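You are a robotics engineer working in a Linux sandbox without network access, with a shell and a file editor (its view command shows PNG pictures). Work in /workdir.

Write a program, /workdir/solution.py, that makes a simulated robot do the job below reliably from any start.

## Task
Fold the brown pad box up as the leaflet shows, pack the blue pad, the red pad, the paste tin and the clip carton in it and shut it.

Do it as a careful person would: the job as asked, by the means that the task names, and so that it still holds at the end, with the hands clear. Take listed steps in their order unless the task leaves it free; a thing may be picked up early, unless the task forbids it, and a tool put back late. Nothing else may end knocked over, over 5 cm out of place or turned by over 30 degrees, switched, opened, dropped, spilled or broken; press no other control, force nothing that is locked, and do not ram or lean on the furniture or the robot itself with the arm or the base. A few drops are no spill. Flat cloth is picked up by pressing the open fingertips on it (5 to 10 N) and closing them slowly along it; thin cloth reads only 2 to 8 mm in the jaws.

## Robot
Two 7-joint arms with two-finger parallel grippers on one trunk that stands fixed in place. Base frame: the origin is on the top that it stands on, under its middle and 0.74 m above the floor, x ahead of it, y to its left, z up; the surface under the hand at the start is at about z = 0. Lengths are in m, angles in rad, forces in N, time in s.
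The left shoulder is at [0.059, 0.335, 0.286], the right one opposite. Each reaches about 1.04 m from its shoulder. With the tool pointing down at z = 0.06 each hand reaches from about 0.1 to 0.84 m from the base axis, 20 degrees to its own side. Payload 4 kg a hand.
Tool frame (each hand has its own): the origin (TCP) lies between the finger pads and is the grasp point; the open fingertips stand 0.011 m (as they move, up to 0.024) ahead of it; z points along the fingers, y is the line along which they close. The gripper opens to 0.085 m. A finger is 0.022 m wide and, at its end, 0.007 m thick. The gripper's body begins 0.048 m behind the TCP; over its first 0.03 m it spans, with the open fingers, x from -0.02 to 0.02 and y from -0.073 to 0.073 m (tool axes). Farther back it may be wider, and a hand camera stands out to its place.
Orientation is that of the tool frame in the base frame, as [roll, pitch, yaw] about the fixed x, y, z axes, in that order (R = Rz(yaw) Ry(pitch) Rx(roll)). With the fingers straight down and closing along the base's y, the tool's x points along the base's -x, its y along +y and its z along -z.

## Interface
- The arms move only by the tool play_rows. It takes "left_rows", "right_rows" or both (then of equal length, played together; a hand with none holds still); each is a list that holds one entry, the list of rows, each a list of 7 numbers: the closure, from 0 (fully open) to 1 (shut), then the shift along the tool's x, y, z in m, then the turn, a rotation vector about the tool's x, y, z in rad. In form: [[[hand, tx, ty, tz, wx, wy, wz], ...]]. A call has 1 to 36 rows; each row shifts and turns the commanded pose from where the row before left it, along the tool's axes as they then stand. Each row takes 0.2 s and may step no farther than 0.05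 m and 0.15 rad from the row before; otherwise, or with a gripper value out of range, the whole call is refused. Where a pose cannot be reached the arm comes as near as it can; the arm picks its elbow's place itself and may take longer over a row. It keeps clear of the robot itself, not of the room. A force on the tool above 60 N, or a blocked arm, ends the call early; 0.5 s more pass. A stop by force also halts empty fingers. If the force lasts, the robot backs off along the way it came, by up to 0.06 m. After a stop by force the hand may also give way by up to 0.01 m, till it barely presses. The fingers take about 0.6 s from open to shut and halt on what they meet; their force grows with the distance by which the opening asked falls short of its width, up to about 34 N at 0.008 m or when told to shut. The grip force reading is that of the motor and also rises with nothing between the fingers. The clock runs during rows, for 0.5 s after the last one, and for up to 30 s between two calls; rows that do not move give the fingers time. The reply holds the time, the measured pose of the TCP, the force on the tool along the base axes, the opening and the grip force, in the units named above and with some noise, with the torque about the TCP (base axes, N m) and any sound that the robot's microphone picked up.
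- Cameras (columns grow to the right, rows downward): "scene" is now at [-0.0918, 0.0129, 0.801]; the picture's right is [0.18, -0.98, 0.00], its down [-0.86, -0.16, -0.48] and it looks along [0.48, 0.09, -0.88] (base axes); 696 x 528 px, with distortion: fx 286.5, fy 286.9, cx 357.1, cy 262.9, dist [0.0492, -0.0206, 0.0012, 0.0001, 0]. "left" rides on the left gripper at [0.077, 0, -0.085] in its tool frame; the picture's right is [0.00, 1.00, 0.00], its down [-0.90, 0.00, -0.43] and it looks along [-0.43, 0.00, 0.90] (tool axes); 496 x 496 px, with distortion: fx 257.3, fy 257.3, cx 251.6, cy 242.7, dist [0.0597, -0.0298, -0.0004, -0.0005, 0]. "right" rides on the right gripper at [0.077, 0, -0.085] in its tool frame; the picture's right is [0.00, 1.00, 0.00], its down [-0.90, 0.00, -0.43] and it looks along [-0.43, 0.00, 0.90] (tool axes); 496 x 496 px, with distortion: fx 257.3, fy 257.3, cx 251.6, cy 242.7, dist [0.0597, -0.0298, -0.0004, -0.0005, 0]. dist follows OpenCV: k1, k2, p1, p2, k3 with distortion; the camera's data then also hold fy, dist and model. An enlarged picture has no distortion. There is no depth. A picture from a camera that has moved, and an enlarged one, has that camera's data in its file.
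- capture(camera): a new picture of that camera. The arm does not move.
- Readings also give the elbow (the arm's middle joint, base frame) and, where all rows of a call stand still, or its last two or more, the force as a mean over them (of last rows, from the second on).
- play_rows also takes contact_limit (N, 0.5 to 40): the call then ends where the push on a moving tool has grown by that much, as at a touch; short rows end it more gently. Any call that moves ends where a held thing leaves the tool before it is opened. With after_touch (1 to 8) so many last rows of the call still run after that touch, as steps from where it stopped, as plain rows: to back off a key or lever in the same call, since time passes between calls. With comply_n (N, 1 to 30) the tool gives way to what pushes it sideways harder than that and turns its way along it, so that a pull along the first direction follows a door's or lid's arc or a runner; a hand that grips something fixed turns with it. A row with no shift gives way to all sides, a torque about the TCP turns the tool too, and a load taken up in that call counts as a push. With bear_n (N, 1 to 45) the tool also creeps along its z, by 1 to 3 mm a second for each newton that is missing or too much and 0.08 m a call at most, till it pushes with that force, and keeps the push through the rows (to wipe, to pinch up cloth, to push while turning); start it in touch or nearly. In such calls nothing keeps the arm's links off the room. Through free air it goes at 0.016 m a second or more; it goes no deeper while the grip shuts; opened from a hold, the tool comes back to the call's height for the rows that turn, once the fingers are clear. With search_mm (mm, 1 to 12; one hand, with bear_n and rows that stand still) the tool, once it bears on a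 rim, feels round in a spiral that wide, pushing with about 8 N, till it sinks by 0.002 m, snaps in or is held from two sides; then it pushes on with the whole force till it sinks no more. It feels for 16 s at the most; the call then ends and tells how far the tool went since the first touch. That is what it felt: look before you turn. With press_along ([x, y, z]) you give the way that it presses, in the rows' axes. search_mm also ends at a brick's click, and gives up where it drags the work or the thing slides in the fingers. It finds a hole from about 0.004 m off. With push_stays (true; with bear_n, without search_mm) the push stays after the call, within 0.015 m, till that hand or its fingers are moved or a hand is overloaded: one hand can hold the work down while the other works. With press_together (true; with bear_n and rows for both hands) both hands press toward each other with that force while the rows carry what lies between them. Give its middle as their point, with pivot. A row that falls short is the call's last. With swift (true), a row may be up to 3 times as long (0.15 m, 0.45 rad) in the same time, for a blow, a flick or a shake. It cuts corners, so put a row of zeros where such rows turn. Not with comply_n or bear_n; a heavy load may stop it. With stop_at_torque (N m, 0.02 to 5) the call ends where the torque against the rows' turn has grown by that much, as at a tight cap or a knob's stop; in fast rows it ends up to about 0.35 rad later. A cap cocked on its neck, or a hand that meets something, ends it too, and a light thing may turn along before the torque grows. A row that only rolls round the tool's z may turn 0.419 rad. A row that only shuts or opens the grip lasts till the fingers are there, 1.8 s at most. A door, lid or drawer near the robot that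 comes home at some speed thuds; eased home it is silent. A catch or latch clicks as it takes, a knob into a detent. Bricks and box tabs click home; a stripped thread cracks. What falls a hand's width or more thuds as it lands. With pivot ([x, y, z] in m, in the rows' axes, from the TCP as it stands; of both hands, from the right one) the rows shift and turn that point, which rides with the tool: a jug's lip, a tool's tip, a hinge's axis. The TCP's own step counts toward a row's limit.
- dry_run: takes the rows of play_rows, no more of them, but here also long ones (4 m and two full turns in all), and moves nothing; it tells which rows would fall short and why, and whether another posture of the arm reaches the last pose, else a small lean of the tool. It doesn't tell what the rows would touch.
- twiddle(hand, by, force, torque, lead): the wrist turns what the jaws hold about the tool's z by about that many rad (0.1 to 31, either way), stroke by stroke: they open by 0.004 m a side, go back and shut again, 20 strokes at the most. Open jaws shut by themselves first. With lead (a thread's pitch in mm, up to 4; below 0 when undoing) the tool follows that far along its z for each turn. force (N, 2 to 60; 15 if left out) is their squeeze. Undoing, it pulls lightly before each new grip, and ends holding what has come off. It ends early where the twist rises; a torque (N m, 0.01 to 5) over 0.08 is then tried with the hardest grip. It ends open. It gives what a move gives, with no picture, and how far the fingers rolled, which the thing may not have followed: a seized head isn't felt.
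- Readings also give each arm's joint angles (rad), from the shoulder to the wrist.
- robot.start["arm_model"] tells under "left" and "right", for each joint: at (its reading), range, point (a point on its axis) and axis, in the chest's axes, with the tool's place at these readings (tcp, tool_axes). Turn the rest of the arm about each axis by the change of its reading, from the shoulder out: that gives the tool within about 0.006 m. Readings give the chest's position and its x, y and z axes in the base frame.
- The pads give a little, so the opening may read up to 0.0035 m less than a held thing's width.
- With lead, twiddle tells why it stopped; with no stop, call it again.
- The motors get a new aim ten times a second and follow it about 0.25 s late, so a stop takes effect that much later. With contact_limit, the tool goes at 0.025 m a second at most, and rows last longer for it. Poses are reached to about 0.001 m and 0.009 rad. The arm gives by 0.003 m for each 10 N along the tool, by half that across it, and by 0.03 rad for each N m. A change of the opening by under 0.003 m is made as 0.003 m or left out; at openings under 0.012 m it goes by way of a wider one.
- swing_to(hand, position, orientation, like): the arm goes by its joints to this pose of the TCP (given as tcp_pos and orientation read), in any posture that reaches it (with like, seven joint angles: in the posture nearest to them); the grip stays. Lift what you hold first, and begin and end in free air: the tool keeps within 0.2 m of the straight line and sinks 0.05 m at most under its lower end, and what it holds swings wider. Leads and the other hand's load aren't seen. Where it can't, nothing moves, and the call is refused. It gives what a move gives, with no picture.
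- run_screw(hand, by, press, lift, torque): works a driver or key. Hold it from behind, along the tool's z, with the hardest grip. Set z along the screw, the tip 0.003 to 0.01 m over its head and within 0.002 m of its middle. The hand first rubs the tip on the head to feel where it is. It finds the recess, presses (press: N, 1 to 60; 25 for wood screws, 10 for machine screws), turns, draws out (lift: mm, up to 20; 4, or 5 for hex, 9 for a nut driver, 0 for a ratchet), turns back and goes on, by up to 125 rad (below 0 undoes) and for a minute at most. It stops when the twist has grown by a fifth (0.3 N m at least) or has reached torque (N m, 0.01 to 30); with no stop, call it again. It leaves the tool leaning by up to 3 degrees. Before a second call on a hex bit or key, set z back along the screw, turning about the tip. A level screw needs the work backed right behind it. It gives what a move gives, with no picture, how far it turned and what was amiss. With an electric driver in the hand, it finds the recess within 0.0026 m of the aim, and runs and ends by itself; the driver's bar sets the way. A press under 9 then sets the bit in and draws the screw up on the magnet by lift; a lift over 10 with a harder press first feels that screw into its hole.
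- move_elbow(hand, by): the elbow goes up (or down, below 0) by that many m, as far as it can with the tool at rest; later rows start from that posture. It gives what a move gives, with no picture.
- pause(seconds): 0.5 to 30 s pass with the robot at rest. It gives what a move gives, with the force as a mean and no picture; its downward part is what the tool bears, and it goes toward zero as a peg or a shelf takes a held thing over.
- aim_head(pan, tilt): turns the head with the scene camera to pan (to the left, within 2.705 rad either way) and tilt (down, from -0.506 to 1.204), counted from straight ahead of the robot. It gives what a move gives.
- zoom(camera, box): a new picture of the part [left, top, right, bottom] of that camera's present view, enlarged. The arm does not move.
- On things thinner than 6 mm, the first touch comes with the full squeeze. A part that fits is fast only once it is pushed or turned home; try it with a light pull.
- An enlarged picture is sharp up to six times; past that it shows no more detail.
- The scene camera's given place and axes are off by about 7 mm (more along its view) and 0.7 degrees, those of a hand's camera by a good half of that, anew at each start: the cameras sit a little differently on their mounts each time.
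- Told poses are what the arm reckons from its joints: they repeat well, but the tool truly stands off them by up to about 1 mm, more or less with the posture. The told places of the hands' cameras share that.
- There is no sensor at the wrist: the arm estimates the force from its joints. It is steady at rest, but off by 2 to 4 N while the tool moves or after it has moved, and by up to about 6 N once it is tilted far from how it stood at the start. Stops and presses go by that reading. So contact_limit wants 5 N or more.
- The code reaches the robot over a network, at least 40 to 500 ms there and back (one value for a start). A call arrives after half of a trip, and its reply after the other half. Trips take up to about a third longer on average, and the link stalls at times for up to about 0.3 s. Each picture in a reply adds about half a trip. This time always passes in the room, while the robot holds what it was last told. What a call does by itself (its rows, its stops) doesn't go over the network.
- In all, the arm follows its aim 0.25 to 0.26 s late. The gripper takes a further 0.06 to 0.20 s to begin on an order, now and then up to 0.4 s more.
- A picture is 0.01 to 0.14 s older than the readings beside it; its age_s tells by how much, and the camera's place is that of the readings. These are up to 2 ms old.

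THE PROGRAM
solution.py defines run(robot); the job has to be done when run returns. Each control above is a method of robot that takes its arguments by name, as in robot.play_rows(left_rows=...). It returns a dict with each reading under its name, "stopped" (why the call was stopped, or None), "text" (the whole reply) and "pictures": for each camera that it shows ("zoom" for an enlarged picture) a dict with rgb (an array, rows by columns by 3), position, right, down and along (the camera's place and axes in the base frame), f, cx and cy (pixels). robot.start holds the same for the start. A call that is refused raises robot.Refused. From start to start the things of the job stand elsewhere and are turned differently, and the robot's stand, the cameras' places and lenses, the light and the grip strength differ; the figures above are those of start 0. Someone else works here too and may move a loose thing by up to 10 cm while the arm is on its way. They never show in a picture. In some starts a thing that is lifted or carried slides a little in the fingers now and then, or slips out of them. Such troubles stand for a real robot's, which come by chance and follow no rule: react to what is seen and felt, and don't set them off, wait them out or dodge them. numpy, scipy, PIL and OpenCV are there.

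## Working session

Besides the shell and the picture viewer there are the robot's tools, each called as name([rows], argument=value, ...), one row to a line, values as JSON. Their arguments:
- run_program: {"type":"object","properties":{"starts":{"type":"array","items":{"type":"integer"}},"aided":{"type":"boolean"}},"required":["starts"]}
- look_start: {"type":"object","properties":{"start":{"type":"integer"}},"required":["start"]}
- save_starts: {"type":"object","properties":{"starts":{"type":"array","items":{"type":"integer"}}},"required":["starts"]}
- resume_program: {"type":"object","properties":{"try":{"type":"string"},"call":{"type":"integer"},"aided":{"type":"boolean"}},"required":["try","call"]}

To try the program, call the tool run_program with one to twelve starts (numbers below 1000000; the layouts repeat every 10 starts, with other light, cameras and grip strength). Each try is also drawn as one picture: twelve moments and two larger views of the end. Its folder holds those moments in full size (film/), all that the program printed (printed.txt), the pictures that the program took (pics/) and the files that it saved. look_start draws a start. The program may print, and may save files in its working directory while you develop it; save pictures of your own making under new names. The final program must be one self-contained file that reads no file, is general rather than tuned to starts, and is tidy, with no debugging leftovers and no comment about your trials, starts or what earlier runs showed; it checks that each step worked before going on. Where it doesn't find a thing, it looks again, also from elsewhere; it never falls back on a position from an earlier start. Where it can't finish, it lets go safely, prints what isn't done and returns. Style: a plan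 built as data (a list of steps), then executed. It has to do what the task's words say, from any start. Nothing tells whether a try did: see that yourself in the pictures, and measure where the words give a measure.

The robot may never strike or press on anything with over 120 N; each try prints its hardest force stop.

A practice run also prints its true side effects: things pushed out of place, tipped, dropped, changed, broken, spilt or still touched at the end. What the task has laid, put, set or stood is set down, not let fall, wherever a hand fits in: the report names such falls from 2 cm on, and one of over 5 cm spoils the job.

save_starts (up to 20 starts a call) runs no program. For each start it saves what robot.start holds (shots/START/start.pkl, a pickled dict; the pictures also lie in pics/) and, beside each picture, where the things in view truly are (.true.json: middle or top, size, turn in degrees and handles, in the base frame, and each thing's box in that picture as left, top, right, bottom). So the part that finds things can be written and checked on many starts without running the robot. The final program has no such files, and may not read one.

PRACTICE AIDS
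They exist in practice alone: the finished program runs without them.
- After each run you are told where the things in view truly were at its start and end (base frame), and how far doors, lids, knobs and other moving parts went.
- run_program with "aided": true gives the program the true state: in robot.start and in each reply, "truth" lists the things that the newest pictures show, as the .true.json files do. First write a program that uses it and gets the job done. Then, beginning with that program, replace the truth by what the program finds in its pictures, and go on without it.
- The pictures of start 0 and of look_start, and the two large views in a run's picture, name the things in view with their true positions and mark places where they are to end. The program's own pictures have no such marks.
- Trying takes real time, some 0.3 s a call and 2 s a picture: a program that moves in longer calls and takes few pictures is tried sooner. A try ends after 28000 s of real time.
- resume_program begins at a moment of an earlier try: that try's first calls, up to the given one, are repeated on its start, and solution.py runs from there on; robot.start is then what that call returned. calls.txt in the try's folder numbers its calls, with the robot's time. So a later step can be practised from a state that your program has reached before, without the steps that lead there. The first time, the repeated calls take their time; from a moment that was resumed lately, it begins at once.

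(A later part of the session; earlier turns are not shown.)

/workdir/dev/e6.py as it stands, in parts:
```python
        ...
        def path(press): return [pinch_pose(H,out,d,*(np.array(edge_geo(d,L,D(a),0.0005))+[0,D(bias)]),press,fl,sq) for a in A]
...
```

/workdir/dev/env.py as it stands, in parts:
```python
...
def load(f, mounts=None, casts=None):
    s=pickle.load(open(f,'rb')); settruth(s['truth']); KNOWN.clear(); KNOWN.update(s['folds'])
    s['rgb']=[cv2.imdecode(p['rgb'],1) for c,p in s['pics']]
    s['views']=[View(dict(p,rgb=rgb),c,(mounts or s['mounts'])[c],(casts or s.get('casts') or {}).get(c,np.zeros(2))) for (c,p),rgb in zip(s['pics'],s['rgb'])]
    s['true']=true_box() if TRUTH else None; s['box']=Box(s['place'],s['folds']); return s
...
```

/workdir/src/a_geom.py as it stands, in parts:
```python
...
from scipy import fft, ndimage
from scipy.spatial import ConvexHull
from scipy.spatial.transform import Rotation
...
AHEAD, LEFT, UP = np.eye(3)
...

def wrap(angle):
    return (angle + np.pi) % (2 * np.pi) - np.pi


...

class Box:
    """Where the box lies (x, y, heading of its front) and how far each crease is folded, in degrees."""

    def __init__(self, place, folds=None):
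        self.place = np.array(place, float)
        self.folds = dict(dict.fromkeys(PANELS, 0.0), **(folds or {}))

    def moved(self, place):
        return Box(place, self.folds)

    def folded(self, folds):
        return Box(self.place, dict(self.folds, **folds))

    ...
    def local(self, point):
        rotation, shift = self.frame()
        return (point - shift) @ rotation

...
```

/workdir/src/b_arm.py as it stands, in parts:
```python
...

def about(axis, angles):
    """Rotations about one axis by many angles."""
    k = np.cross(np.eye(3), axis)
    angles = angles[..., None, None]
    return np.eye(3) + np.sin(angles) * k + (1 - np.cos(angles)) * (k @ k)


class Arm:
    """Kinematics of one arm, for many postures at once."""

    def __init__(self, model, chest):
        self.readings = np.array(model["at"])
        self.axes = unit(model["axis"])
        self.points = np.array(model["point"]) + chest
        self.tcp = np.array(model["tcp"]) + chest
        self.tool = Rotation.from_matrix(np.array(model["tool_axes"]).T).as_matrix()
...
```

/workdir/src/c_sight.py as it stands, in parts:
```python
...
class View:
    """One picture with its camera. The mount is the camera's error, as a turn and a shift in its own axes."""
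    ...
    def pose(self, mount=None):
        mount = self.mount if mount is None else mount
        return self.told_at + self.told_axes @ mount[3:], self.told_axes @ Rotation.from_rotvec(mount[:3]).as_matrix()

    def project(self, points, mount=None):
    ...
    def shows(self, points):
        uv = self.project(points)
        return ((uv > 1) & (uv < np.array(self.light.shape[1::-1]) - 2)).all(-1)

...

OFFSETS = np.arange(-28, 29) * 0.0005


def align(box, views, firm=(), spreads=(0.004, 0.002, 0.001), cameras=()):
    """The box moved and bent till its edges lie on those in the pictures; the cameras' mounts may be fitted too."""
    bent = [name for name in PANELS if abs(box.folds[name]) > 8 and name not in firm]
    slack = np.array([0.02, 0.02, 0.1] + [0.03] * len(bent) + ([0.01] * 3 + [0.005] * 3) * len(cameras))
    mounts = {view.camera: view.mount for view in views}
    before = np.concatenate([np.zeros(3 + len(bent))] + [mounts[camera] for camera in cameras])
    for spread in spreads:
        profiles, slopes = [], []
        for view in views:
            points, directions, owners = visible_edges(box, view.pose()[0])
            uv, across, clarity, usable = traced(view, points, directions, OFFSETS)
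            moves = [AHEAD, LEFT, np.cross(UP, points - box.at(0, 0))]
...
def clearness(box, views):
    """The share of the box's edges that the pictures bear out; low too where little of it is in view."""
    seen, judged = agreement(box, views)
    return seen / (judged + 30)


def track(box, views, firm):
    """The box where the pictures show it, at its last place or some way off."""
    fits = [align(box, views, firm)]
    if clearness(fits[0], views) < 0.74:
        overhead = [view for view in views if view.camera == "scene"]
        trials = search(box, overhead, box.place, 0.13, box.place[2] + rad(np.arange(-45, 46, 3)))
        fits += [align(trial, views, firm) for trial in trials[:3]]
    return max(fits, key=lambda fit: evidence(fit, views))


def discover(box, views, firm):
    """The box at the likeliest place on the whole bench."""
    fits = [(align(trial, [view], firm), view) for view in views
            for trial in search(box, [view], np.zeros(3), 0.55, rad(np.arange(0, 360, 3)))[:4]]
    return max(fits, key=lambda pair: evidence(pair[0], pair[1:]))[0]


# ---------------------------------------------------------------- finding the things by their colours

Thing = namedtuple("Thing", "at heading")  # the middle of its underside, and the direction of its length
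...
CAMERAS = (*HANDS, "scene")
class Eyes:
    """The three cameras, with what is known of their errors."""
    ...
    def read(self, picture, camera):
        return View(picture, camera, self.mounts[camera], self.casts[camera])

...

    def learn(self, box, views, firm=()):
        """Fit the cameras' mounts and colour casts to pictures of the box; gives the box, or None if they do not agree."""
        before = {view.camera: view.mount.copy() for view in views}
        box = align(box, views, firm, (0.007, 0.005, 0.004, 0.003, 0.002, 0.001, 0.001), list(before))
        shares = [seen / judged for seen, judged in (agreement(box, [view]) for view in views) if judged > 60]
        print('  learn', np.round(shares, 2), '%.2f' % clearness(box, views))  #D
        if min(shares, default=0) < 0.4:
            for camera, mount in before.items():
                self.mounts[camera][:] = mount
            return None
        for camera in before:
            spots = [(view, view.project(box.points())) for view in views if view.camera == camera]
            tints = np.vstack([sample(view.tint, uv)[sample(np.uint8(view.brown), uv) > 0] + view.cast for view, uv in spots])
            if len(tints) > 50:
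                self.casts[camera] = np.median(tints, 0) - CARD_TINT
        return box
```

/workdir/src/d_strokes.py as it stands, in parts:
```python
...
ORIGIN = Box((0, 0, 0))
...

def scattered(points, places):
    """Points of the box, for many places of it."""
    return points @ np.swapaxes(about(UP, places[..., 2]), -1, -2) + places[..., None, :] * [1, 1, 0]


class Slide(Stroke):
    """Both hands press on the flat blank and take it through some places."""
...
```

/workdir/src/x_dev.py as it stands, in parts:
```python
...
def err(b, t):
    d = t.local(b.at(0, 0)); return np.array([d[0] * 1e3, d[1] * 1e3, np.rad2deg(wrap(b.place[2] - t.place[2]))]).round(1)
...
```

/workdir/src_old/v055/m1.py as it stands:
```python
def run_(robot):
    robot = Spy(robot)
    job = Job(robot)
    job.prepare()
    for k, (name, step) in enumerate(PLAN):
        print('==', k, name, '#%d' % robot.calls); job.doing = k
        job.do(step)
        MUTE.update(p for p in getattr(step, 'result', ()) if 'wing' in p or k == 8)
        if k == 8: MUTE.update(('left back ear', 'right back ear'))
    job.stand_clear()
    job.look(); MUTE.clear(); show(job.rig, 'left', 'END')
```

```bash
cd /workdir; cat src/e_job.py
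```

```text
# ---------------------------------------------------------------- the job

def side(name):
    return Crease(name + " side", (0, 0.04, -0.04), 145, 88, carried=(name + " front ear", name + " back ear"), press=25)


def wing(name):
    return Crease(name + " wing", (0, 0.012, -0.012), 160, 97, LID_SPOTS, press=10)


PLAN = [
    ("fold the left side up", side("left")),
    ("fold the right side up", side("right")),
    ("turn the left front ear in", Ear("left front ear", 150)),
    ("turn the right front ear in", Ear("right front ear", 150)),
    ("turn the left back ear in", Ear("left back ear", 165)),
    ("turn the right back ear in", Ear("right back ear", 165)),
    ("crease the top of the front wall", Crease("rim", (0, 0.03, -0.03), 140, 64, carried=("inner", "front"), edge=20)),
    ("raise the front wall", RaiseFront()),
    ("roll it over the ears till its tabs sit in the slots", Pinch()),
    ("fold the left wing of the lid up", wing("left")),
    ("fold the right wing of the lid up", wing("right")),
    ("fold the tuck of the lid up", Crease("tuck", (0, 0.04, -0.04, 0.075, -0.075), 105, 41, TUCK_SPOTS, edge=21)),
    ("raise the back wall", RaiseBack()),
    ("pack the blue pad", Pack("blue pad", 0.045, False, (-0.028, -0.054))),
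    ("pack the red pad", Pack("red pad", 0.045, False, (-0.028, 0.054))),
    ("pack the paste tin", Pack("paste tin", 0.044, True, (0.0235, 0.055))),
    ("pack the clip carton", Pack("clip carton", 0.07, True, (0.0235, -0.035))),
    ("shut the lid", Close()),
]


def around(point, radius):
    return point + radius * np.array([AHEAD, LEFT, -AHEAD, -LEFT])


class Job:
    """What is known of the box and the things, and how each kind of step is done and checked."""

    def __init__(self, robot):
        self.rig = Rig(robot)
        self.eyes = Eyes(self.rig)
        self.box, self.firm, self.views = ORIGIN, {}, []
        self.things, self.packed = {}, {}
        self.places, self.place = {}, None

    # ------------------------------------------------------------ looking

    def glance(self, guesses=({},), loose=(), cameras=CAMERAS):
        """Follow the box from where the arms stand, from each guess at its folds; the loose creases may stand anyhow.

        Gives the fits that the pictures bear out about as well as the best, or none if they do not show the box clearly."""
        boxes = [self.box.folded(guess) for guess in guesses]
        views = self.views = self.eyes.look(np.vstack([box.points() for box in boxes]), cameras)
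        note(self, views, 'look', loose)  #D
        fits = [track(box, views, self.firm) for box in boxes]
        if loose:
            fits = [align(unfolded(fit, views, loose), views, self.firm) for fit in fits]
        scores = [evidence(fit, views) for fit in fits]
        best = fits[np.argmax(scores)]
        check(self, best, views, loose, fits, scores)  #D
        if clearness(best, views) < 0.55:
            return []
        self.box = best
        return [fit for fit, score in zip(fits, scores) if score > max(scores) - 15]

    def face_box(self):
        self.eyes.face(self.box.at(-0.05, 0))

    def look(self, guesses=({},), loose=()):
        """Find the box: where it was, then with the arms out of the way, then anywhere on the bench."""
        for attempt in range(4):
            if attempt:
                self.stand_clear(room=0.06 * attempt)
            if attempt > 1:
                self.box = discover(self.box, self.eyes.panorama(0.4 * (attempt - 2)), self.firm)
                self.face_box()
            if self.glance(guesses, loose):
                return
        raise Failed("the box is not to be seen")

    def sighting(self, name, views, middle, radius, least=0.55):
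        """The thing where the pictures show it on the bench, within a radius of the middle and at its height; or None."""
        found = [(score, thing) for score, thing in recognise(name, views, middle, radius) if self.rig.bench.support(thing.at) > -0.1]
        check_thing(self, name, views, found, middle, radius)  #D
        return found[0][1] if found and found[0][0] > least else None

    def spot(self, name, views, middle, radius):
        """The same for a thing that may lie on the board or lower."""
        thing = self.sighting(name, views, np.append(middle[:2], 0.007), radius, 0.45)
        if thing is None:
            return None
        floor = 0.012 if self.rig.bench.board[Bench.cells(thing.at)[:2]] or not self.rig.bench.board.any() else 0.002
        return self.sighting(name, views + [self.eyes.closeup(around(thing.at, 0.07))], np.append(thing.at[:2], floor), 0.03)

    def seek(self, name):
        """Find a thing: near where it was, then with the arms out of the way, then anywhere on the bench."""
        last = self.things[name].at
        for attempt in range(4):
            if attempt:
                self.stand_clear(last, 0.06 * attempt)
            if attempt > 1:
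                thing = self.spot(name, self.eyes.panorama(0.4 * (attempt - 2)), np.zeros(3), 0.65)
                self.face_box()
            else:
                thing = self.spot(name, self.eyes.look(around(last, 0.13), CAMERAS), last, 0.15 + 0.05 * attempt)
            if thing:
                self.things[name] = thing
                return
        raise Failed(f"the {name} is not to be seen")

    def look_round(self):
        """Find the box, the things and the clear part of the bench; the arms go out of the way if one is not seen."""
        rig, eyes = self.rig, self.eyes
        for attempt, offset in enumerate((0, 0.4, -0.3)):
            if attempt:
                self.stand_clear(0.3 * AHEAD, 0.1 * attempt)
            views = eyes.panorama(offset)
            note(self, views, 'round', ())  #D
            box = eyes.learn(discover(ORIGIN, views, self.firm), views)
            views = [eyes.read(view.picture, "scene") for view in views]
            rig.bench = survey(views, rig.shape(), np.zeros(GROUND.shape[:2], bool))
            self.things = {name: self.spot(name, views, np.zeros(3), 0.65) for name in LOOKS}
            self.box = box or ORIGIN
            if box and all(self.things.values()) and self.glance(cameras=("scene",)):
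                rig.bench = survey(views, rig.shape(), board_under(self.things.values()))
                return
        raise Failed("the box or one of the things is not to be seen")

    def calibrate(self, hands):
        """Look at the flat blank from two opposite sides, which shows how the cameras sit on their mounts."""
        rig = self.rig
        menu = make_menu([Option(6 * norm(np.add(spot, (0.03, 0))), [Pose([*spot, 0.2] + 0.03 * level(a), tool_axes(-UP, level(a)), 0.0)], None, a)
                          for spot in grid((-0.1, -0.03, 0.04, 0.1), (-0.07, 0, 0.07)) for a in np.arange(12) * np.pi / 6])

        def cost(couple):
            a, b = couple
            return a.cost + b.cost + 2 * np.cos(a.option.place - b.option.place) + 0.1 * np.abs(a.joints - b.joints).max()

        for _ in range(3):
            self.face_box()
            views = []
            for hand in hands:
                found = ways(rig.arms, hand, placed(menu, self.box), rig.bench, rig.joints(hand))
                for way in min(itertools.combinations(found[:150], 2), key=cost, default=()):
                    if rig.take_places([way], self.obstacles()):
                        views.append(self.eyes.view(hand))
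            self.stand_clear()
            views += self.eyes.look(self.box.points(), ("scene",))
            note(self, views, 'calib', ())  #D
            box = self.eyes.learn(self.box, views)
            if box:
                self.box = box
                check(self, box, views)  #D
                return
            self.look()
        raise Failed("the cameras do not agree on where the box lies")

    def obstacles(self):
        return self.box.standing()

    # ------------------------------------------------------------ choosing

    def teams(self, stroke, menus, box, count=1, now=False, tried=()):
        """The cheapest ways to do a stroke, as (cost, worker, helper); now counts in the travel from the present postures."""
        rig, found = self.rig, []

        def ways_of(hand, menu, most):
            return ways(rig.arms, hand, placed(menu, box), rig.bench, rig.joints(hand) if now else None, most, tried)

        for hand, other in OTHER.items():
            workers = ways_of(hand, menus[0], 80 if now else 30)
            if len(menus) == 1:
                found += [(way.cost, way) for way in workers]
            elif workers:
                found += pairs(workers, ways_of(other, menus[1], 300), stroke, count)
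        return sorted(found, key=lambda team: team[0])[:count]

    def carries(self, pack, box, tried=()):
        """The ways to take a thing to the tray, the cheapest first."""
        rig, found = self.rig, []
        for hand in HANDS:
            found += ways(rig.arms, hand, pack.menu(rig.arms, hand, rig.bench, self.things, box), rig.bench, rig.joints(hand), tried=tried)
        return sorted(found, key=lambda way: way.cost)

    def roomy_places(self, swept):
        """Places where the blank lies on the bench and its flaps clear the robot, with a penalty for each, the best first."""
        bench, arms = self.rig.bench, self.rig.arms.values()
        places = np.array([self.box.place, *itertools.product(CELLS[24:-24:2], CELLS[16:-16:2], rad(np.arange(-180, 180, 15)))])
        body, flat = (np.vstack([ORIGIN.spread(name, PANELS[name].outline) for name in names]) for names in (("base", "lid"), PANELS))
        places = places[bench.support(scattered(body, places)).min(1) > 0.01]
        margin = bench.margin(scattered(flat, places)).min(1)
        places, margin = places[margin > 0.012], margin[margin > 0.012]
        swept = np.unique(np.round(swept / 0.03), axis=0) * 0.03
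        room = to_capsules(scattered(swept, places), 0, MAST + [arm.column for arm in arms])
        far = np.max([norm(places[:, :2] - arm.shoulder[:2], axis=1) for arm in arms], 0)
        penalty = 6 * np.maximum(1 - room / 0.14, 0) ** 2 + 3 * np.maximum(1 - margin / 0.06, 0) ** 2 + 10 * np.maximum(far - 0.65, 0)
        order = np.argsort(penalty + 2 * apart(places, self.box.place))
        order = order[room[order] > 0.03][:300]
        return places[order], penalty[order]

    def awkwardness(self, step, box, menus):
        """How much more a step costs at a place than where there is plenty of room."""
        found = [team[0] for team in self.teams(step, menus, box)] if menus else [way.cost for way in self.carries(step, box)]
        return max(min(found, default=np.inf) - step.fair, 0)

    def choose_places(self, steps):
        """A place for the box at each step, so that all have room and it is seldom moved.

        The cheapest sequence is found from hopeful guesses, which are replaced by true costs along it till none is left."""
        states = [ORIGIN.folded(self.box.folds)]
        for step in steps:
            states.append(states[-1].folded(step.result))
        menus = [step.menus(state) for step, state in zip(steps, states)]
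        places, penalty = self.roomy_places(np.vstack([step.swept(state) for step, state in zip(steps, states)]))
        if not len(places):
            raise Failed("there is no room to work on the box")
        distance = apart(places[:, None], places)
        moves = np.where(distance > 0, 1.2 + 5 * distance, 0)
        extra, known = np.zeros((len(steps), len(places))), np.zeros((len(steps), len(places)), bool)
        trouble, passable = np.ones(len(steps)), set()
        count = 0; t0 = time.time()  #D
        while True:
            total, sources = 2 * apart(places, self.box.place) + 0.5 * (apart(places, self.box.place) > 0), []
            for k in range(len(steps)):
                through = total[:, None] + moves + 100 * (k == 0) * (distance > 0)
                sources.append(through.argmin(0))
                total = through.min(0) + extra[k] + penalty / len(steps)
            if not np.isfinite(total.min()):
                raise Failed("there is no room to work on the box")
            path = [total.argmin()]
            for source in sources[:0:-1]:
                path.insert(0, source[path[0]])
            doubts = [k for k, n in enumerate(path) if not known[k, n]]
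            tows = [tow for tow in zip(range(1, len(path)), path, path[1:]) if tow[1] != tow[2] and tow not in passable]
            if tows:
                k, a, b = tows[0]
                if self.course(states[k].moved(places[a]), places[b])[1] < 0.003:
                    passable.add(tows[0])
                else:
                    moves += 3 * np.exp(-(distance[a, :, None] ** 2 + distance[b] ** 2) / 0.06 ** 2) * (distance > 0)
                    moves[a, b] = np.inf
                    print('   no tow', k, places[a], places[b])  #D
            elif doubts:
                k = max(doubts, key=trouble.__getitem__)
                n = path[k]
                cost = self.awkwardness(steps[k], states[k].moved(places[n]), menus[k])
                extra[k] = np.where(known[k], extra[k], np.maximum(extra[k], min(cost, 4) * np.exp(-(distance[n] / 0.05) ** 2)))
                extra[k, n], known[k, n] = cost + cost ** 2 / 4, True
                trouble[k] += 0.3 * (min(cost, 8) - trouble[k])
                count += 1  #D
            else:
                print('places', total.min(), count, len(places), '%.0fs' % (time.time() - t0), extra[range(len(path)), path].round(1))  #D
                for k, n in enumerate(path): (k == 0 or n != path[k - 1]) and print('   from', k, places[n] * [1, 1, 57.3])  #D
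                return places[path]

    # ------------------------------------------------------------ doing

    def course(self, box, goal):
        """Places that lead the box to a goal, and by how much it comes too near to something on the way."""
        rig, here, shape = self.rig, box.place, box.moved(ORIGIN.place)
        rim = np.vstack([shape.spread(name, panel.outline) for name, panel in PANELS.items()])
        standing = np.unique(np.round(shape.standing() / 0.02), axis=0) * 0.02
        middles = np.array([[0.0, 0, 0], [-0.1, 0, 0]])
        posts = MAST[:-1] + [arm.column for arm in rig.arms.values()]

        def room(places):
            free = to_capsules(scattered(standing, places), 0.02, posts) if len(standing) else 1
            return np.minimum(np.minimum(rig.bench.margin(scattered(rim, places)).min(-1) - 0.02, free),
                              rig.bench.support(scattered(middles, places)).min(-1) - 0.06)

        spin = wrap(goal[2] - here[2])
        goals = [np.append(goal[:2], here[2] + a) for a in (spin, spin - 2 * np.pi * np.sign(spin))[:1 + (abs(spin) > 2)]]
        path = np.linspace(here, goals[0], 25)
        least = min(room(path[[0, -1]]).min(), 0)
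        if room(path).min() < least - 0.002:
            path = min((detour(here, (here + end) / 2, end, room, np.array([1, 1, 0.2]), 24) for end in goals),
                       key=lambda found: found[1])[0]
        return path, least - room(path).min() - 0.005

    def slide(self):
        """Bring the box to the place chosen for the work, in as few legs as the arms' reach allows."""
        kind = Tow if len(self.box.standing()) else Slide
        for _ in range(8):
            if apart(self.box.place, self.place) < kind.tolerance:
                return
            course, found = self.course(self.box, self.place)[0], []
            for share in (24, 18, 12, 6):
                stroke = kind(self.box, course[:share + 1:3])
                found += [(cost + (24 - share) / 3, course[share], stroke, team)
                          for cost, *team in self.teams(stroke, stroke.menus(self.box), self.box, 2, True)]
                if any(entry[0] < (30 - share) / 3 for entry in found):
                    break
            for c_, goal, stroke, team in sorted(found, key=lambda entry: entry[0])[:5]:
                print('slide', self.box.place, '->', goal, [(w.hand, w.option.place) for w in team], '%.1f' % c_)  #D
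                hands = self.take_up(stroke, team)
                if hands:
                    if apart(self.box.place, course[0]) < 0.012:
                        if self.attempt(stroke, *hands):
                            self.box = self.box.moved(goal)
                        self.look()
                    break
            else:
                return

    def take_up(self, stroke, team):
        """Bring the hands over the box and look at it from there; gives the hands, if the arms can go on."""
        hands = [Hand(self, way) for way in team]
        if self.rig.take_places(team[::-1], self.obstacles()) and self.rig.reaches(stroke.rehearsal(*hands)):
            if self.glance():
                return hands
            self.look()
        return None

    def attempt(self, step, hand, *others):
        """Go through a step and lift the hands; tells whether nothing got in its way."""
        try:
            step.perform(hand, *others)
            return True
        except Stuck as trouble:
            print(f"  {trouble}")
            step.let_go(hand)
            return False
        finally:
            self.rig.rise(hand.name, OTHER[hand.name])

    def stand_clear(self, point=None, room=0.02):
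        """Take both arms away from the box, or from a point, and out of the head's sight of it."""
        points = self.box.points()[::12] if point is None else around(point * [1, 1, 0], 0.06)
        sight = np.linspace(points, MAST[-1][0], 8)[:-2].reshape(-1, 3)
        for hand in HANDS * 2:
            self.rig.stand_aside(hand, sight, self.obstacles(), room)

    def approach(self, stroke, tried):
        """Bring both hands over the box for a stroke; ways like those tried before are shunned."""
        for attempt in range(8):
            if apart(self.box.place, self.place) > (0.02 if attempt else 0.03):
                self.slide()
            planned = self.box.place
            found = self.teams(stroke, stroke.menus(self.box), self.box, 3, True, tried)
            print('  costs', ['%.1f' % f[0] for f in found])  #D
            if not found or found[0][0] > stroke.fair + 2.5 and not attempt:
                continue
            _, *team = found[0]
            print('  ', *['%s z%s x%s %s c%.1f' % (w.hand, w.option.axes[:, 2].round(2), w.option.axes[:, 0].round(1), w.option.place, w.cost) for w in team])  #D
            hands = self.take_up(stroke, team)
            if apart(self.box.place, planned) > 0.015:
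                continue
            tried += team
            if hands:
                return hands
        raise Failed("the arms find no way to the box")

    def fold(self, stroke):
        """Do a stroke, and again till the box shows its result."""
        tried = []
        for _ in range(5):
            hands = self.approach(stroke, tried)
            guesses = [self.box.folds, {**self.box.folds, **stroke.result}]
            self.attempt(stroke, *hands)
            if len({stroke.done(fit.folds) for fit in self.glance(guesses, stroke.moving)}) != 1:
                self.stand_clear()
                self.look(guesses, stroke.moving)
            show(self.rig, hands[0].name, 'REST')  #D
            if stroke.done(self.box.folds):
                self.box = self.box.folded(stroke.locks)
                self.firm.update(stroke.locks)
                return
            print('   AGAIN')  #D
        raise Failed("the card does not stay as it should")

    def fetch(self, pack, tried):
        """Bring a hand over a thing and look at it from there; gives the hand, if nothing has been moved meanwhile."""
        rig, place, planned = self.rig, self.box.place, self.things[pack.name]
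        pack.choose_spot(self.packed)
        for way in self.carries(pack, self.box, tried)[:6]:
            print('  ', way.hand, '%.1f' % way.cost, pack.spot)  #D
            tried.append(way)
            if rig.take_places([way], self.obstacles()) and rig.reaches({way.hand: way.option.keys[1:]}):
                self.glance(cameras=("scene", way.hand))
                thing = self.sighting(pack.name, self.views[-1:], planned.at, 0.02)
                if not thing or apart(self.box.place, place) > 0.015 or np.cos(2 * (thing.heading - planned.heading)) < 0.8 and not pack.round:
                    return None
                self.things[pack.name] = thing
                return Hand(self, way)
        self.place = self.box.place + np.append(0.05 * unit(self.box.at(0, 0) - planned.at)[:2], 0)
        return None

    def pack(self, pack):
        """Take a thing to the tray, and again till it is seen to lie there; the box makes way if no hand can get at it."""
        tried = []
        for _ in range(10):
            self.things.update({name: on_bench(self.box, thing) for name, thing in self.packed.items()})
            self.packed.pop(pack.name, None)
            self.seek(pack.name)
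            thing = in_box(self.box, self.things[pack.name])
            if pack.done(thing, self.packed):
                print('   packed', thing.at, '%.0f' % np.rad2deg(thing.heading))  #D
                self.packed[pack.name] = thing
                return
            if apart(self.box.place, self.place) > 0.03:
                self.slide()
            hand = self.fetch(pack, tried)
            if hand:
                self.attempt(pack, hand, self.things[pack.name])
            self.look()
        raise Failed(f"the {pack.name} does not come to lie in the tray")

    def prepare(self):
        """Find everything, and bring the blank to where there is room to fold it."""
        self.look_round()
        self.calibrate(("left",))
        steps = [step for _, step in PLAN]
        self.places = dict(zip(steps, self.choose_places(steps)))
        self.place = self.places[steps[0]]
        self.slide()
        self.calibrate(HANDS)

    def do(self, step):
        """Do a step of the plan; the things are looked at once more before the lid hides them."""
        self.place = self.places[step]
        if isinstance(step, Close):
            for pack in [other for other in self.places if isinstance(other, Pack)]:
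                self.pack(pack)
        (self.fold if isinstance(step, Stroke) else self.pack)(step)
```

```bash
cd /workdir; cat src/x_dev.py src/m1.py dev/env.py dev/log.sh; ls dev runs | head -120
```

```text
np.set_printoptions(precision=3, suppress=True, linewidth=170)
import time, sys
NAMES = {'front': 'front wall', 'rim': 'wall top', 'inner': 'inner wall', 'back': 'back wall', 'lid': 'lid', 'tuck': 'lid flap'}
for a_, b_ in (('left', 'right'), ('right', 'left')):
    NAMES.update({a_ + ' side': b_ + ' side', a_ + ' front ear': b_ + ' front ear', a_ + ' back ear': b_ + ' back ear', a_ + ' wing': b_ + ' lid wing'})
TRUTH = {}
KNOWN = {}
MUTE = set()
class Spy:
    def __init__(s, robot):
        s._r = robot; s.Refused = robot.Refused; s.start = dict(robot.start); s.calls = 0; s.t = robot.start['t']
        if 'arm_model' not in s.start: s.start['arm_model'] = MODEL; s.start['chest position'] = [0, 0, 0.2858]
        s.note(s.start)
    def note(s, r):
        for t in r.get('truth', []) or []: TRUTH[t['name'].replace('brown pad box ', '')] = t
        if r.get('stopped'): print('   STOP', r['stopped'])
        if 't' in r: s.t = r['t']
        for l in r.get('text', '').split('\n'):
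            if l and not l.startswith(('t:', 'left_', 'right_', 'chest', 'head', 'every row', 'stopped in', 'stops so far')) and 'fall short' not in l and 'joints allow' not in l and l != 'taken' and 'of its own' not in l: print('    >>', l[:150])
        return r
    def __getattr__(s, k):
        f = getattr(s._r, k)
        def g(**kw):
            s.calls += 1
            try: r = s.note(f(**kw))
            except s.Refused as e: print('   refused', k, e); raise
            if k == 'swing_to':
                d = np.abs(np.array(r[kw['hand'] + '_joint angles']) - kw['like']).max()
                if d > 0.15: print('   swing off like by %.2f' % d, np.array(r[kw['hand'] + '_joint angles']), np.array(kw['like']))
            if k == 'pause' and 0: pass
            if k == 'dry_run' and 'fall short' in r['text']: print('   dry', r['text'][:260])
            return r
        return g
def true_box():
    t = TRUTH['brown pad box']; a = rad(t['yaw'] - 90)
    if 'left side' in TRUTH and 'right side' in TRUTH:
        l, r = np.array(TRUTH['right side']['pivot']), np.array(TRUTH['left side']['pivot'])
        b = np.arctan2(l[1] - r[1], l[0] - r[0]) - np.pi / 2
        if abs(wrap(2 * (b - a))) < rad(3): a = b
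    return Box([*t['centre'][:2], a], dict(KNOWN, **{k: TRUTH[n]['now'] for k, n in NAMES.items() if n in TRUTH}))
def true_things():
    return {k: Thing(np.array([*TRUTH[k]['centre'][:2], TRUTH[k]['foot_top_z'][0]]), rad(TRUTH[k]['yaw'])) for k in ('blue pad', 'red pad', 'paste tin', 'clip carton') if k in TRUTH}
SHORT = {'front': 'F', 'rim': 'R', 'inner': 'I', 'back': 'B', 'lid': 'L', 'tuck': 'T', 'left side': 'lS', 'right side': 'rS', 'left front ear': 'lfe', 'right front ear': 'rfe', 'left back ear': 'lbe', 'right back ear': 'rbe', 'left wing': 'lW', 'right wing': 'rW'}
JOB = []
def fs(b): return ' '.join('%s%.0f' % (s, b.folds[k]) for k, s in SHORT.items() if abs(b.folds[k]) > 1 and k not in MUTE)
def show(rig, hand, what):
    b = true_box() if TRUTH else JOB[0].box; R = b.frame()[0]
    print('  %-7s' % what, fs(b) if TRUTH or what in ('REST', 'END') else '', '| lag', np.round(rig.lag(hand) @ R * 1e3).astype(int), 'F', np.round(rig.force(hand) @ R).astype(int),
          'w%.0f' % (rig.measured(hand).opening * 1e3), '| %.3f %.3f %.0f' % (*b.place[:2], np.rad2deg(b.place[2])), '#%d %.0fs' % (rig.robot.calls, rig.robot.t))
def err(b, t):
    d = t.local(b.at(0, 0)); return np.array([d[0] * 1e3, d[1] * 1e3, np.rad2deg(wrap(b.place[2] - t.place[2]))]).round(1)
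def check(job, best, views, loose=(), fits=(), scores=()):
    c = clearness(best, views); e = err(best, true_box()) if TRUTH else np.zeros(3); KNOWN.update(best.folds)
    if loose or c < 0.6 or norm(e[:2]) > 2 or abs(e[2]) > 0.8 or apart(best.place, job.box.place) > 0.012:
        print('   SEE %.2f' % c, 'err', e, 'moved %.3f' % apart(best.place, job.box.place), *['| %s %.0f' % ([round(f.folds[k]) for k in loose], s) for f, s in zip(fits, scores) if loose], '#%d' % job.rig.robot.calls)
def check_thing(job, name, views, found, middle, radius):
    note(job, views, 'thing', (name, middle, radius))
    t = true_things().get(name)
    print('   THING', name[:4], 'r%.2f' % radius, ['%.2f' % a for a, _ in found[:3]], *([((found[0][1].at - t.at) * 1e3).round(0), '%.0f' % np.rad2deg(wrap(2 * (found[0][1].heading - t.heading)) / 2)] if t and found else [found[0][1].at] if found else []), '#%d' % job.rig.robot.calls)

def true_board():
    c = np.array([TRUTH[k]['centre'] for k in ('blue pad', 'red pad', 'paste tin', 'clip carton')]); d = c[0] - c[-1]
    l = np.abs((GROUND - c.mean(0)) @ turn(UP, np.arctan2(d[1], d[0])))
    return (l[..., 1] < 0.075) & (l[..., 0] < 0.17)
import pickle
def keep(name, obj):
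    pickle.dump(obj, open(name + '.pkl', 'wb'))
def snap(rig, tag, box=None, cams=('scene', 'left', 'right')):
    pics = {}
    for c in cams:
        if c == 'scene' and box is not None: r = rig.call('zoom', camera=c, box=box); pics[c] = r['pictures']['zoom']
        else: r = rig.call('capture', camera=c); pics[c] = r['pictures'][c]
    keep('snap_%03d_%s' % (rig.robot.calls, tag), dict(pics=pics, truth=dict(TRUTH), reading={k: v for k, v in rig.reading.items() if k not in ('pictures', 'truth', 'text')}, model=rig.robot.start['arm_model']))
    return pics
def proj(pic, P):
    P = np.asarray(P, float) - pic['position']; z = P @ pic['along']
    return np.stack([pic['f'] * (P @ pic['right']) / z + pic['cx'], pic['f'] * (P @ pic['down']) / z + pic['cy']], -1)

def state_of(job):
    return dict(things={k: t and (t.at.tolist(), float(t.heading)) for k, t in job.things.items()}, packed={k: (t.at.tolist(), float(t.heading)) for k, t in job.packed.items()},
                places=[p.tolist() for p in job.places.values()], bench=job.rig.bench and (job.rig.bench.wood, job.rig.bench.things, job.rig.bench.board))
def note(job, views, tag, judged):
    import copy
    rig = job.rig
    pics = [(v.camera, dict(v.picture, rgb=cv2.imencode('.png', v.picture['rgb'])[1])) for v in views]
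    keep('snap_%04d_%s' % (rig.robot.calls, tag), dict(pics=pics, truth=copy.deepcopy(TRUTH), judged=judged, place=job.box.place, folds=job.box.folds, body=rig.shape(), step=getattr(job, 'doing', None),
         mounts=copy.deepcopy(job.eyes.mounts), casts=dict(job.eyes.casts), firm=dict(job.firm), state=state_of(job), reading={k: v for k, v in rig.reading.items() if k not in ('pictures', 'truth', 'text')}))

def resumed(robot, known={}):
    KNOWN.update(known)
    robot = Spy(robot); job = Job(robot)
    for c in HANDS: job.rig.call('capture', camera=c)
    job.eyes.scene = job.eyes.view('scene')
    job.box = true_box(); job.place = job.box.place
    wood = norm(GROUND, axis=-1) < 0.75
    job.rig.bench = Bench(wood, wood & False, wood & False)
    job.rig.bench.leeway[:] = 1; job.rig.bench.berth[:] = 1
    return job
def run(robot):
    try: run_(robot)
    except Exception as e:
        import traceback; traceback.print_exc(limit=-2, file=sys.stdout)
    print('-' * 2000)
def run_(robot):
    robot = Spy(robot)
    job = Job(robot); JOB.append(job)
    job.prepare()
    for k, (name, step) in enumerate(PLAN):
        print('==', k, name, '#%d' % robot.calls); job.doing = k
        job.do(step)
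        MUTE.update(p for p in getattr(step, 'result', ()) if 'wing' in p or k == 8)
        if k == 8: MUTE.update(('left back ear', 'right back ear'))
    job.stand_clear()
    job.look(); MUTE.clear(); show(job.rig, 'left', 'END')
import sys,time,pickle,glob,json; sys.path.insert(0,'/workdir/dev')
import fake, vis, numpy as np
exec(''.join(open('/workdir/src/'+f).read() for f in ('a_geom.py','b_arm.py','c_rig.py','c_sight.py','d_strokes.py','../dev/model.py','x_dev.py','e_job.py')))
def settruth(T):
    TRUTH.clear()
    for t in (T.values() if isinstance(T,dict) else T): TRUTH[t['name'].replace('brown pad box ','')]=t
def overlay(view,rgb,box,k=2,names=PANELS):
    im=cv2.resize(np.clip((rgb/255.)**0.8*255,0,255).astype(np.uint8)[:,:,::-1],None,fx=k,fy=k,interpolation=cv2.INTER_CUBIC)
    P,D,_=visible_edges(box,view.pose()[0],names); uv,n,c,u=traced(view,P,D,[0])
    for q,cc,uu in zip(uv,c[:,0],u[:,0]):
        x,y=np.rint((q+0.5)*k-0.5).astype(int)
        if 0<=x<im.shape[1]-1 and 0<=y<im.shape[0]-1: im[y:y+2,x:x+2]=(255,0,0) if not uu else (0,255,0) if cc>0.4 else (0,0,255)
    return im
def load(f, mounts=None, casts=None):
    s=pickle.load(open(f,'rb')); settruth(s['truth']); KNOWN.clear(); KNOWN.update(s['folds'])
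    s['rgb']=[cv2.imdecode(p['rgb'],1) for c,p in s['pics']]
    s['views']=[View(dict(p,rgb=rgb),c,(mounts or s['mounts'])[c],(casts or s.get('casts') or {}).get(c,np.zeros(2))) for (c,p),rgb in zip(s['pics'],s['rgb'])]
    s['true']=true_box() if TRUTH else None; s['box']=Box(s['place'],s['folds']); return s
def sheet(ims,name='/tmp/a.png',cols=3,h=500):
    ims=[cv2.resize(i,(int(i.shape[1]*h/i.shape[0]),h),interpolation=cv2.INTER_AREA) for i in ims]
    w=max(i.shape[1] for i in ims); ims=[np.pad(i,((0,0),(0,w-i.shape[1]),(0,0))) for i in ims]
    while len(ims)%cols: ims.append(ims[0]*0)
    cv2.imwrite(name,np.vstack([np.hstack(ims[i:i+cols]) for i in range(0,len(ims),cols)]))

def calibrated(run):
    m={c:np.zeros(6) for c in ('scene',*HANDS)}
    s=load(sorted(glob.glob(f'/workdir/runs/{run}/snap_*calib.pkl'))[-1],m,{'x':0})
    b=align(s['true'],s['views'],(),(0.007,0.005,0.004,0.003,0.002,0.001,0.001),list(m))
    casts={}
    for c in m:
        t=np.vstack([sample(v.tint,v.project(b.points()))[sample(np.uint8(v.brown),v.project(b.points()))>0] for v in s['views'] if v.camera==c])
        casts[c]=np.median(t,0)-CARD_TINT
    return m,casts
def job_of(s):
    """A job in the state of a snap, with a robot that does nothing."""
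    class Rb:
        start=dict(s['reading'],arm_model=MODEL); Refused=Exception; calls=0; t=0
    Rb.start.setdefault('chest position',[0,0,0.2858])
    job=Job(Rb()); st=s['state']; job.box=Box(s['place'],s['folds']); job.firm=s['firm']; job.rig.bench=Bench(*st['bench'])
    job.things={k:Thing(np.array(a),h) for k,(a,h) in st['things'].items()}; job.packed={k:Thing(np.array(a),h) for k,(a,h) in st['packed'].items()}
    job.places=dict(zip([x for _,x in PLAN],map(np.array,st['places']))); job.place=job.box.place
    return job
# log.sh RUN FROM TO : steps FROM..TO of a run, shortened
grep -v '^-*$' /workdir/runs/$1/printed.txt | sed -n "/^== $2 /,/^== $3 /p" | sed 's/ lbe[0-9]* rbe[0-9]*//; s/; the commanded pose.*//; s/(the readings.*//; s/  */ /g' | cut -c1-${4:-170}
dev:
e1.py
e2.py
e3.py
e4.py
e5.py
e6.py
e7.py
e8.py
e9.py
env.py
fake.py
folds.py
kin.py
ksim.py
lib0.py
log.sh
m.png
maps.py
mk.sh
model.py
mont.py
pano.py
pano2.py
pano3.py
place.py
place2.py
place3.py
place4.py
prim.py
probe.py
scenes.png
search.py
search2.py
t.py
v10.py
v11.py
v6.py
v8.py
vis.py

runs:
002_start6
003_start8
004_start8
005_start4
006_start4
007_start4
008_start4
009_start4
010_start4
011_start4
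012_start4
013_start4
014_start7
015_start4
016_start4
017_start0
018_start0
019_start0
020_start0
021_start0
022_start0
022_start6
023_start0
024_start0
025_start0
026_start0
027_start0
027_start6
028_start0
029_start0
030_start0
031_start0
032_start0
033_start0
034_start0
035_start0
036_start0
037_start0
038_start0
039_start0
040_start0
041_start0
042_start13
042_start14
042_start17
043_start15
044_start13
044_start14
045_start13
045_start14
046_start13
046_start14
047_start13
047_start17
048_start13
048_start15
048_start17
049_start13
049_start16
049_start17
049_start18
050_start16
051_start13
051_start15
051_start16
051_start17
052_start13
052_start15
052_start16
052_start17
053_start17
054_start17
055_start20
055_start25
055_start28
```

```bash
cd /workdir; cat /tmp/w3.py; echo ------; cat /tmp/w9.py; echo -----; cat /tmp/w10.py; ls runs/055_start20 | head -30; ls shots | tr '\n' ' '
```

```text
import sys; sys.path.insert(0,'/workdir/dev')
from env import *
class R: pass
seen=set()
for f in sorted(glob.glob('/workdir/runs/*/snap_*round.pkl'))[::-1]:
    n=f.split('start')[1][:2]
    if n in seen or int(n)%2!=int(sys.argv[1]): continue
    seen.add(n); eyes=Eyes(None); s=load(f,eyes.mounts); V=s['views']; t0=time.time(); t=s['true']; T=true_things()
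    b=discover(Box((0,0,0)),V,()); e0=err(b,t); b=eyes.learn(b,V); print(n,e0,err(b,t),eyes.casts['scene'],'%.0fs'%(time.time()-t0))
    V=[eyes.read(v.picture,'scene') for v in V]
    for name in LOOKS:
        t0=time.time(); r=recognise(name,V,np.array([0,0,0.012]),0.65)
        print('   ',name,'true',['%.2f/%.0f'%(a,norm(x.at-T[name].at)*1e3) for a,x in r if norm(x.at-T[name].at)<0.02][:3],'false',['%.2f'%a for a,x in r if norm(x.at-T[name].at)>0.02][:2],'%.0fs'%(time.time()-t0))
    g=sorted(glob.glob(f.rsplit('/',1)[0]+'/snap_*calib.pkl'))
    if g:
        s=load(g[0],eyes.mounts,eyes.casts); v=s['views'][-1:]; b=track(b,v,()); print('    zoom',err(b,s['true']),'%.2f'%clearness(b,v))
        b=eyes.learn(b,s['views']); print('    calib',err(b,s['true']))
------
import sys; sys.path.insert(0,'/workdir/dev')
from env import *
s=load(sorted(glob.glob('/workdir/runs/055_start25/snap_*look.pkl'))[-1]); job=job_of(s); rig=job.rig
st=PLAN[12][1]; print(job.box.place, rig.joints('left'), rig.joints('right'))
for c,w,h in job.teams(st,st.menus(job.box),job.box,3,True):
    print('%.1f'%c,w.hand,w.joints,w.start.at,h.joints)
    for x in (w,h):
        arm=rig.arms[x.hand]; centres,radii=arm.spheres(x.joints,rig.aim[x.hand].opening); o=job.obstacles()
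        print('   ',x.hand,rig.clearance(x.hand,x.joints[None],o),'bench',rig.bench.room(centres,radii),'obst',gap(centres[:17],radii[:17],o[o[:,2]>0.045],0.005),'low',(centres[:,2]-radii).min(),'other',gap(centres,radii,*rig.body(OTHER[x.hand])),'fence',arm.fence(centres),'route',rig.route(x.hand,x.joints,o) is not None)
    print('   mutual',gap(*rig.arms[w.hand].spheres(w.joints,0.045),*rig.arms[h.hand].spheres(h.joints,0.0)))
-----
import sys; sys.path.insert(0,'/workdir/dev')
from env import *
s=load(sorted(glob.glob('/workdir/runs/055_start25/snap_*look.pkl'))[-1]); job=job_of(s); rig=job.rig
job.box=Box([-0.193,-0.253,rad(-44)],dict(job.box.folds,tuck=43))
st=PLAN[12][1]
for c,w,h in job.teams(st,st.menus(job.box),job.box,3,True):
    print('%.1f'%c,w.hand,w.joints,w.start.at,h.joints)
    for x in (w,h):
        arm=rig.arms[x.hand]; centres,radii=arm.spheres(x.joints,rig.aim[x.hand].opening); o=job.obstacles()
        print('   ',x.hand,rig.clearance(x.hand,np.array([rig.joints(x.hand),x.joints]),o),'bench',rig.bench.room(centres,radii),'fence',arm.fence(centres),'route',rig.route(x.hand,x.joints,o) is not None)
rig.reading['left_joint angles']=np.array([-0.5,-0.3,0,2.25,0,1.19,0])
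x=w; o=job.obstacles(); print(rig.joints('right'))
print(rig.clearance(x.hand,np.array([rig.joints(x.hand),x.joints]),o))
for i in range(3): t0=time.time(); print(rig.route(x.hand,x.joints,o),time.time()-t0)
for shape in (TUCKED,RAISED):
    Q=np.array([[a,*shape[1:]] for a in np.linspace(-2.9,2.9,20)]); print(rig.clearance('right',Q,o).round(2))
    for q in (rig.joints('right'),x.joints):
        print('  ',rig.clearance('right',np.linspace(q,[q[0],*shape[1:6],q[6]],12),o).round(2))
calls.txt
film
film.png
pics
printed.txt
snap_0012_round.pkl
snap_0012_thing.pkl
snap_0013_thing.pkl
snap_0014_thing.pkl
snap_0027_round.pkl
snap_0027_thing.pkl
snap_0028_thing.pkl
snap_0029_thing.pkl
snap_0045_round.pkl
snap_0045_thing.pkl
snap_0046_thing.pkl
snap_0047_thing.pkl
solution.py
0 1 10 11 12 13 14 15 16 17 18 19 2 3 4 5 6 7 8 9 
```

```bash
cd /workdir; python3 - <<'E'
import re
p='src/c_sight.py'; s=open(p).read()
s=s.replace('''        overhead = [view for view in views if view.camera == "scene"]
''','''        overhead = [view for view in views if view.camera == "scene"] or views
''')
s=s.replace('''# ---------------------------------------------------------------- finding the things by their colours
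''','''def reconcile(box, views):
    """The box, with the cameras' mounts set so that the places agree where each picture alone shows it."""
    mounts, marks = {view.camera: view.mount for view in views}, []
    for view in views:
        if view.shows(box.points()).mean() > 0.25:
            fit = track(box, [view], ())
            points = fit.points()[view.shows(fit.points())][::12]
            if clearness(fit, [view]) > 0.5:
                marks.append((view, fit.local(points), view.project(points)))

    def misfit(guess):
        trials = dict(zip(mounts, guess[3:].reshape(-1, 6)))
        pixels = [(view.project(scattered(points, box.place + guess[:3]), trials[view.camera]) - uv).ravel() * 150 / view.focal[0]
                  for view, points, uv in marks]
        return np.concatenate([*pixels, guess[:3], guess[3:] / np.tile(MOUNT_PLAY, len(mounts))])

    guess = least_squares(misfit, np.zeros(3 + 6 * len(mounts)), x_scale=0.01, loss="soft_l1").x
    for mount, fitted in zip(mounts.values(), guess[3:].reshape(-1, 6)):
        mount[:] = fitted
    return box.moved(box.place + guess[:3])


# ---------------------------------------------------------------- finding the things by their colours
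''')
s=s.replace('''([0.01] * 3 + [0.005] * 3) * len(cameras))''','''MOUNT_PLAY * len(cameras))''')
s=s.replace('''OFFSETS = np.arange(-28, 29) * 0.0005
''','''OFFSETS = np.arange(-28, 29) * 0.0005
MOUNT_PLAY = [0.01] * 3 + [0.005] * 3
''')
s=s.replace('''    def learn(self, box, views, firm=()):''','''    def learn(self, box, views):''')
s=s.replace('''box = align(box, views, firm, (0.007, 0.005, 0.004, 0.003, 0.002, 0.001, 0.001), list(before))''','''box = align(reconcile(box, views), views, (), (0.004, 0.003, 0.002, 0.001, 0.001), list(before))''')
open(p,'w').write(s)
p='src/d_strokes.py'; s=open(p).read()
old='''def scattered(points, places):
    """Points of the box, for many places of it."""
    return points @ np.swapaxes(about(UP, places[..., 2]), -1, -2) + places[..., None, :] * [1, 1, 0]


'''
assert old in s
s=s.replace(old,''); open(p,'w').write(s)
p='src/b_arm.py'; s=open(p).read()
old2=s[s.index('def about('):s.index('class Arm:')]
s=s.replace(old2,''); open(p,'w').write(s)
p='src/a_geom.py'; s=open(p).read()
s=s.replace('def wrap(angle):',old2+'def wrap(angle):')
s=s.replace('class Box:',old+'class Box:')
s=s.replace('from scipy.spatial import ConvexHull','from scipy.optimize import least_squares\nfrom scipy.spatial import ConvexHull')
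open(p,'w').write(s)
E
cat > /tmp/w3.py <<'E'
import sys; sys.path.insert(0,'/workdir/dev')
from env import *
rng=np.random.default_rng(int(sys.argv[1])); K=float(sys.argv[2])
def spoil(V,E):
    out=[]
    for v in V:
        at,ax=v.pose(E[v.camera]); out.append(View(dict(v.picture,position=at,right=ax[:,0],down=ax[:,1],along=ax[:,2]),v.camera,v.mount,v.cast))
    return out
seen=set()
for f in sorted(glob.glob('/workdir/runs/*/snap_0012_round.pkl'))[::-1]:
    n=f.split('start')[1][:2]
    if n in seen: continue
    seen.add(n)
    if len(seen)%2!=int(sys.argv[1])%2: continue
    eyes=Eyes(None); s=load(f,eyes.mounts,eyes.casts); t0=time.time(); t=s['true']
    E={c:rng.normal(0,1,6)*np.array([.007]*3+[.004]*3)*K*(1 if c=='scene' else .6) for c in CAMERAS}
    V=spoil(s['views'],E)
    b=discover(Box((0,0,0)),V,()); e0=err(b,t); b=eyes.learn(b,V); print(n,e0,b and err(b,t),eyes.mounts['scene']*1e3,'%.0fs'%(time.time()-t0))
    for g in sorted(glob.glob(f.rsplit('/',1)[0]+'/snap_*calib.pkl')):
        if not b: break
        s=load(g,eyes.mounts,eyes.casts); V=spoil(s['views'],E); b=track(s['true'].folded(ORIGIN.folds),V[-1:],()); print('    zoom',err(b,s['true']),'%.2f'%clearness(b,V[-1:]),end='')
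        t0=time.time(); b=eyes.learn(b,V); print('    calib',b and err(b,s['true']),'%.0fs'%(time.time()-t0))
E
export OMP_NUM_THREADS=1; python3 /tmp/w3.py 0 0 > /tmp/o0 2>&1 & python3 /tmp/w3.py 1 0 > /tmp/o1 2>&1; wait; cat /tmp/o0 /tmp/o1
```

```text
  learn [0.94 0.92 0.9  0.9  0.86 0.87] 0.87
25 [ 0.1 10.3 -0.4] [-1.4 -1.4 -0.1] [ 5.248  1.741 -0.467 -0.862 -5.396  7.884] 14s
    zoom [-2.6 -2.3 -0.1] 0.83  learn [0.81 0.82 0.97] 0.82
    calib [1.4 1.2 0. ] 1s
    zoom [1.3 2.2 0. ] 0.87  learn [0.96 0.96 0.92 0.86 0.98] 0.91
    calib [0.1 0.9 0. ] 1s
  learn [0.91 0.86 0.85 0.82 0.79 0.81] 0.81
17 [-4.  -0.7  0.1] [-2.9  1.4  0.2] [-6.595  0.13   0.644 -2.341  1.926 13.463] 15s
    zoom [-4.3  0.9  0.4] 0.83  learn [0.93 0.96 0.96] 0.88
    calib [0.6 0.4 0.3] 1s
    zoom [1.6 0.8 0.2] 0.87  learn [0.96 0.96 0.96 0.97 0.98] 0.94
    calib [-0.7  0.4  0.3] 1s
  learn [0.92 0.88 0.9  0.88 0.84 0.86] 0.85
15 [ 4.8  3.2 -0.2] [-1.6 -0.8  0.2] [ 0.149  2.446 -1.822  3.21  -2.057  7.846] 15s
    zoom [-3.  -1.6  0.1] 0.83  learn [0.88 0.84 0.97] 0.85
    calib [ 1.5 -0.5  0.2] 1s
    zoom [3.1 0.8 0.3] 0.87  learn [0.94 0.95 0.94 0.95 0.98] 0.93
    calib [ 1.2 -0.2  0.3] 1s
  learn [0.97 0.96 0.97 0.95 0.93 0.94] 0.92
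18 [ 0.6 15.2 -0.2] [ 0.5 -0.2 -0.4] [-0.089 -0.292  0.468 -2.173 -6.172 24.794] 16s
    zoom [-0.4 -1.3 -0.3] 0.84  learn [0.91 0.87 0.98] 0.87
    calib [-1.1  0.7 -0.1] 1s
    zoom [-2.5  2.2 -0. ] 0.88  learn [0.94 0.96 0.95 0.88 0.99] 0.92
    calib [-0.6  0.3 -0.1] 1s
  learn [0.94 0.91 0.92 0.9  0.9  0.89] 0.88
28 [-13.6   8.2   0.2] [-1.4  3.7  0.3] [-8.238  5.129 -3.717  6.597  6.148 12.381] 15s
    zoom [-2.7  2.6  0.4] 0.83  learn [0.91 0.95 0.97] 0.89
    calib [-0.4  0.9 -0.1] 1s
    zoom [-2.1 -1.  -0. ] 0.87  learn [0.92 0.97 0.93 0.97 0.98] 0.93
    calib [-1.6  0.5  0.1] 1s
  learn [0.94 0.84 0.89 0.84 0.81] 0.83
20 [  6.7 -16.5   0. ] [-2.7  2.2  0.1] [ -4.847   5.359  -3.31    4.887   9.131 -15.117] 14s
  learn [0.89 0.86 0.94 0.86 0.84 0.82] 0.83
16 [-3.4  7.8  0.2] [1.8 2.7 0.4] [-9.615  3.225 -2.686  6.239 -2.67  10.379] 15s
    zoom [0.4 3.1 0.5] 0.87  learn [0.95 0.84 0.97] 0.88
    calib [ 0.1  0.1 -0.1] 1s
    zoom [-0.1 -0.4 -0. ] 0.88  learn [0.97 0.97 0.97 0.97 0.98] 0.94
    calib [ 0.9 -0.5  0.1] 1s
  learn [0.9  0.84 0.87 0.85 0.79 0.82] 0.82
13 [ 4.1 -1.6  0.8] [ 0.6 -0.2  0.8] [ 4.564  1.271  0.145 -2.855  4.144  6.763] 15s
    zoom [-1.1 -1.7  0.3] 0.84  learn [0.96 0.96 0.97] 0.91
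    calib [ 0.4 -0.2  0.5] 0s
    zoom [-0.6  2.4  0.2] 0.87  learn [0.96 0.97 0.98 0.98 0.98] 0.94
    calib [-0.2  0.5  0.1] 1s
  learn [0.94 0.89 0.92 0.9  0.87 0.82] 0.85
14 [-6.5 -2.5  0.4] [-2.7  1.7  0.3] [ 0.212 -1.404  1.226 -2.209  4.996 -0.854] 13s
    zoom [-4.6  1.3  0.4] 0.87  learn [0.96 0.92 0.98] 0.91
    calib [-0.8  0.8  0.2] 0s
    zoom [ 0.2 -0.1  0.2] 0.89  learn [0.97 0.96 0.96 0.97 0.99] 0.94
    calib [-0.2  0.4  0.1] 1s
```

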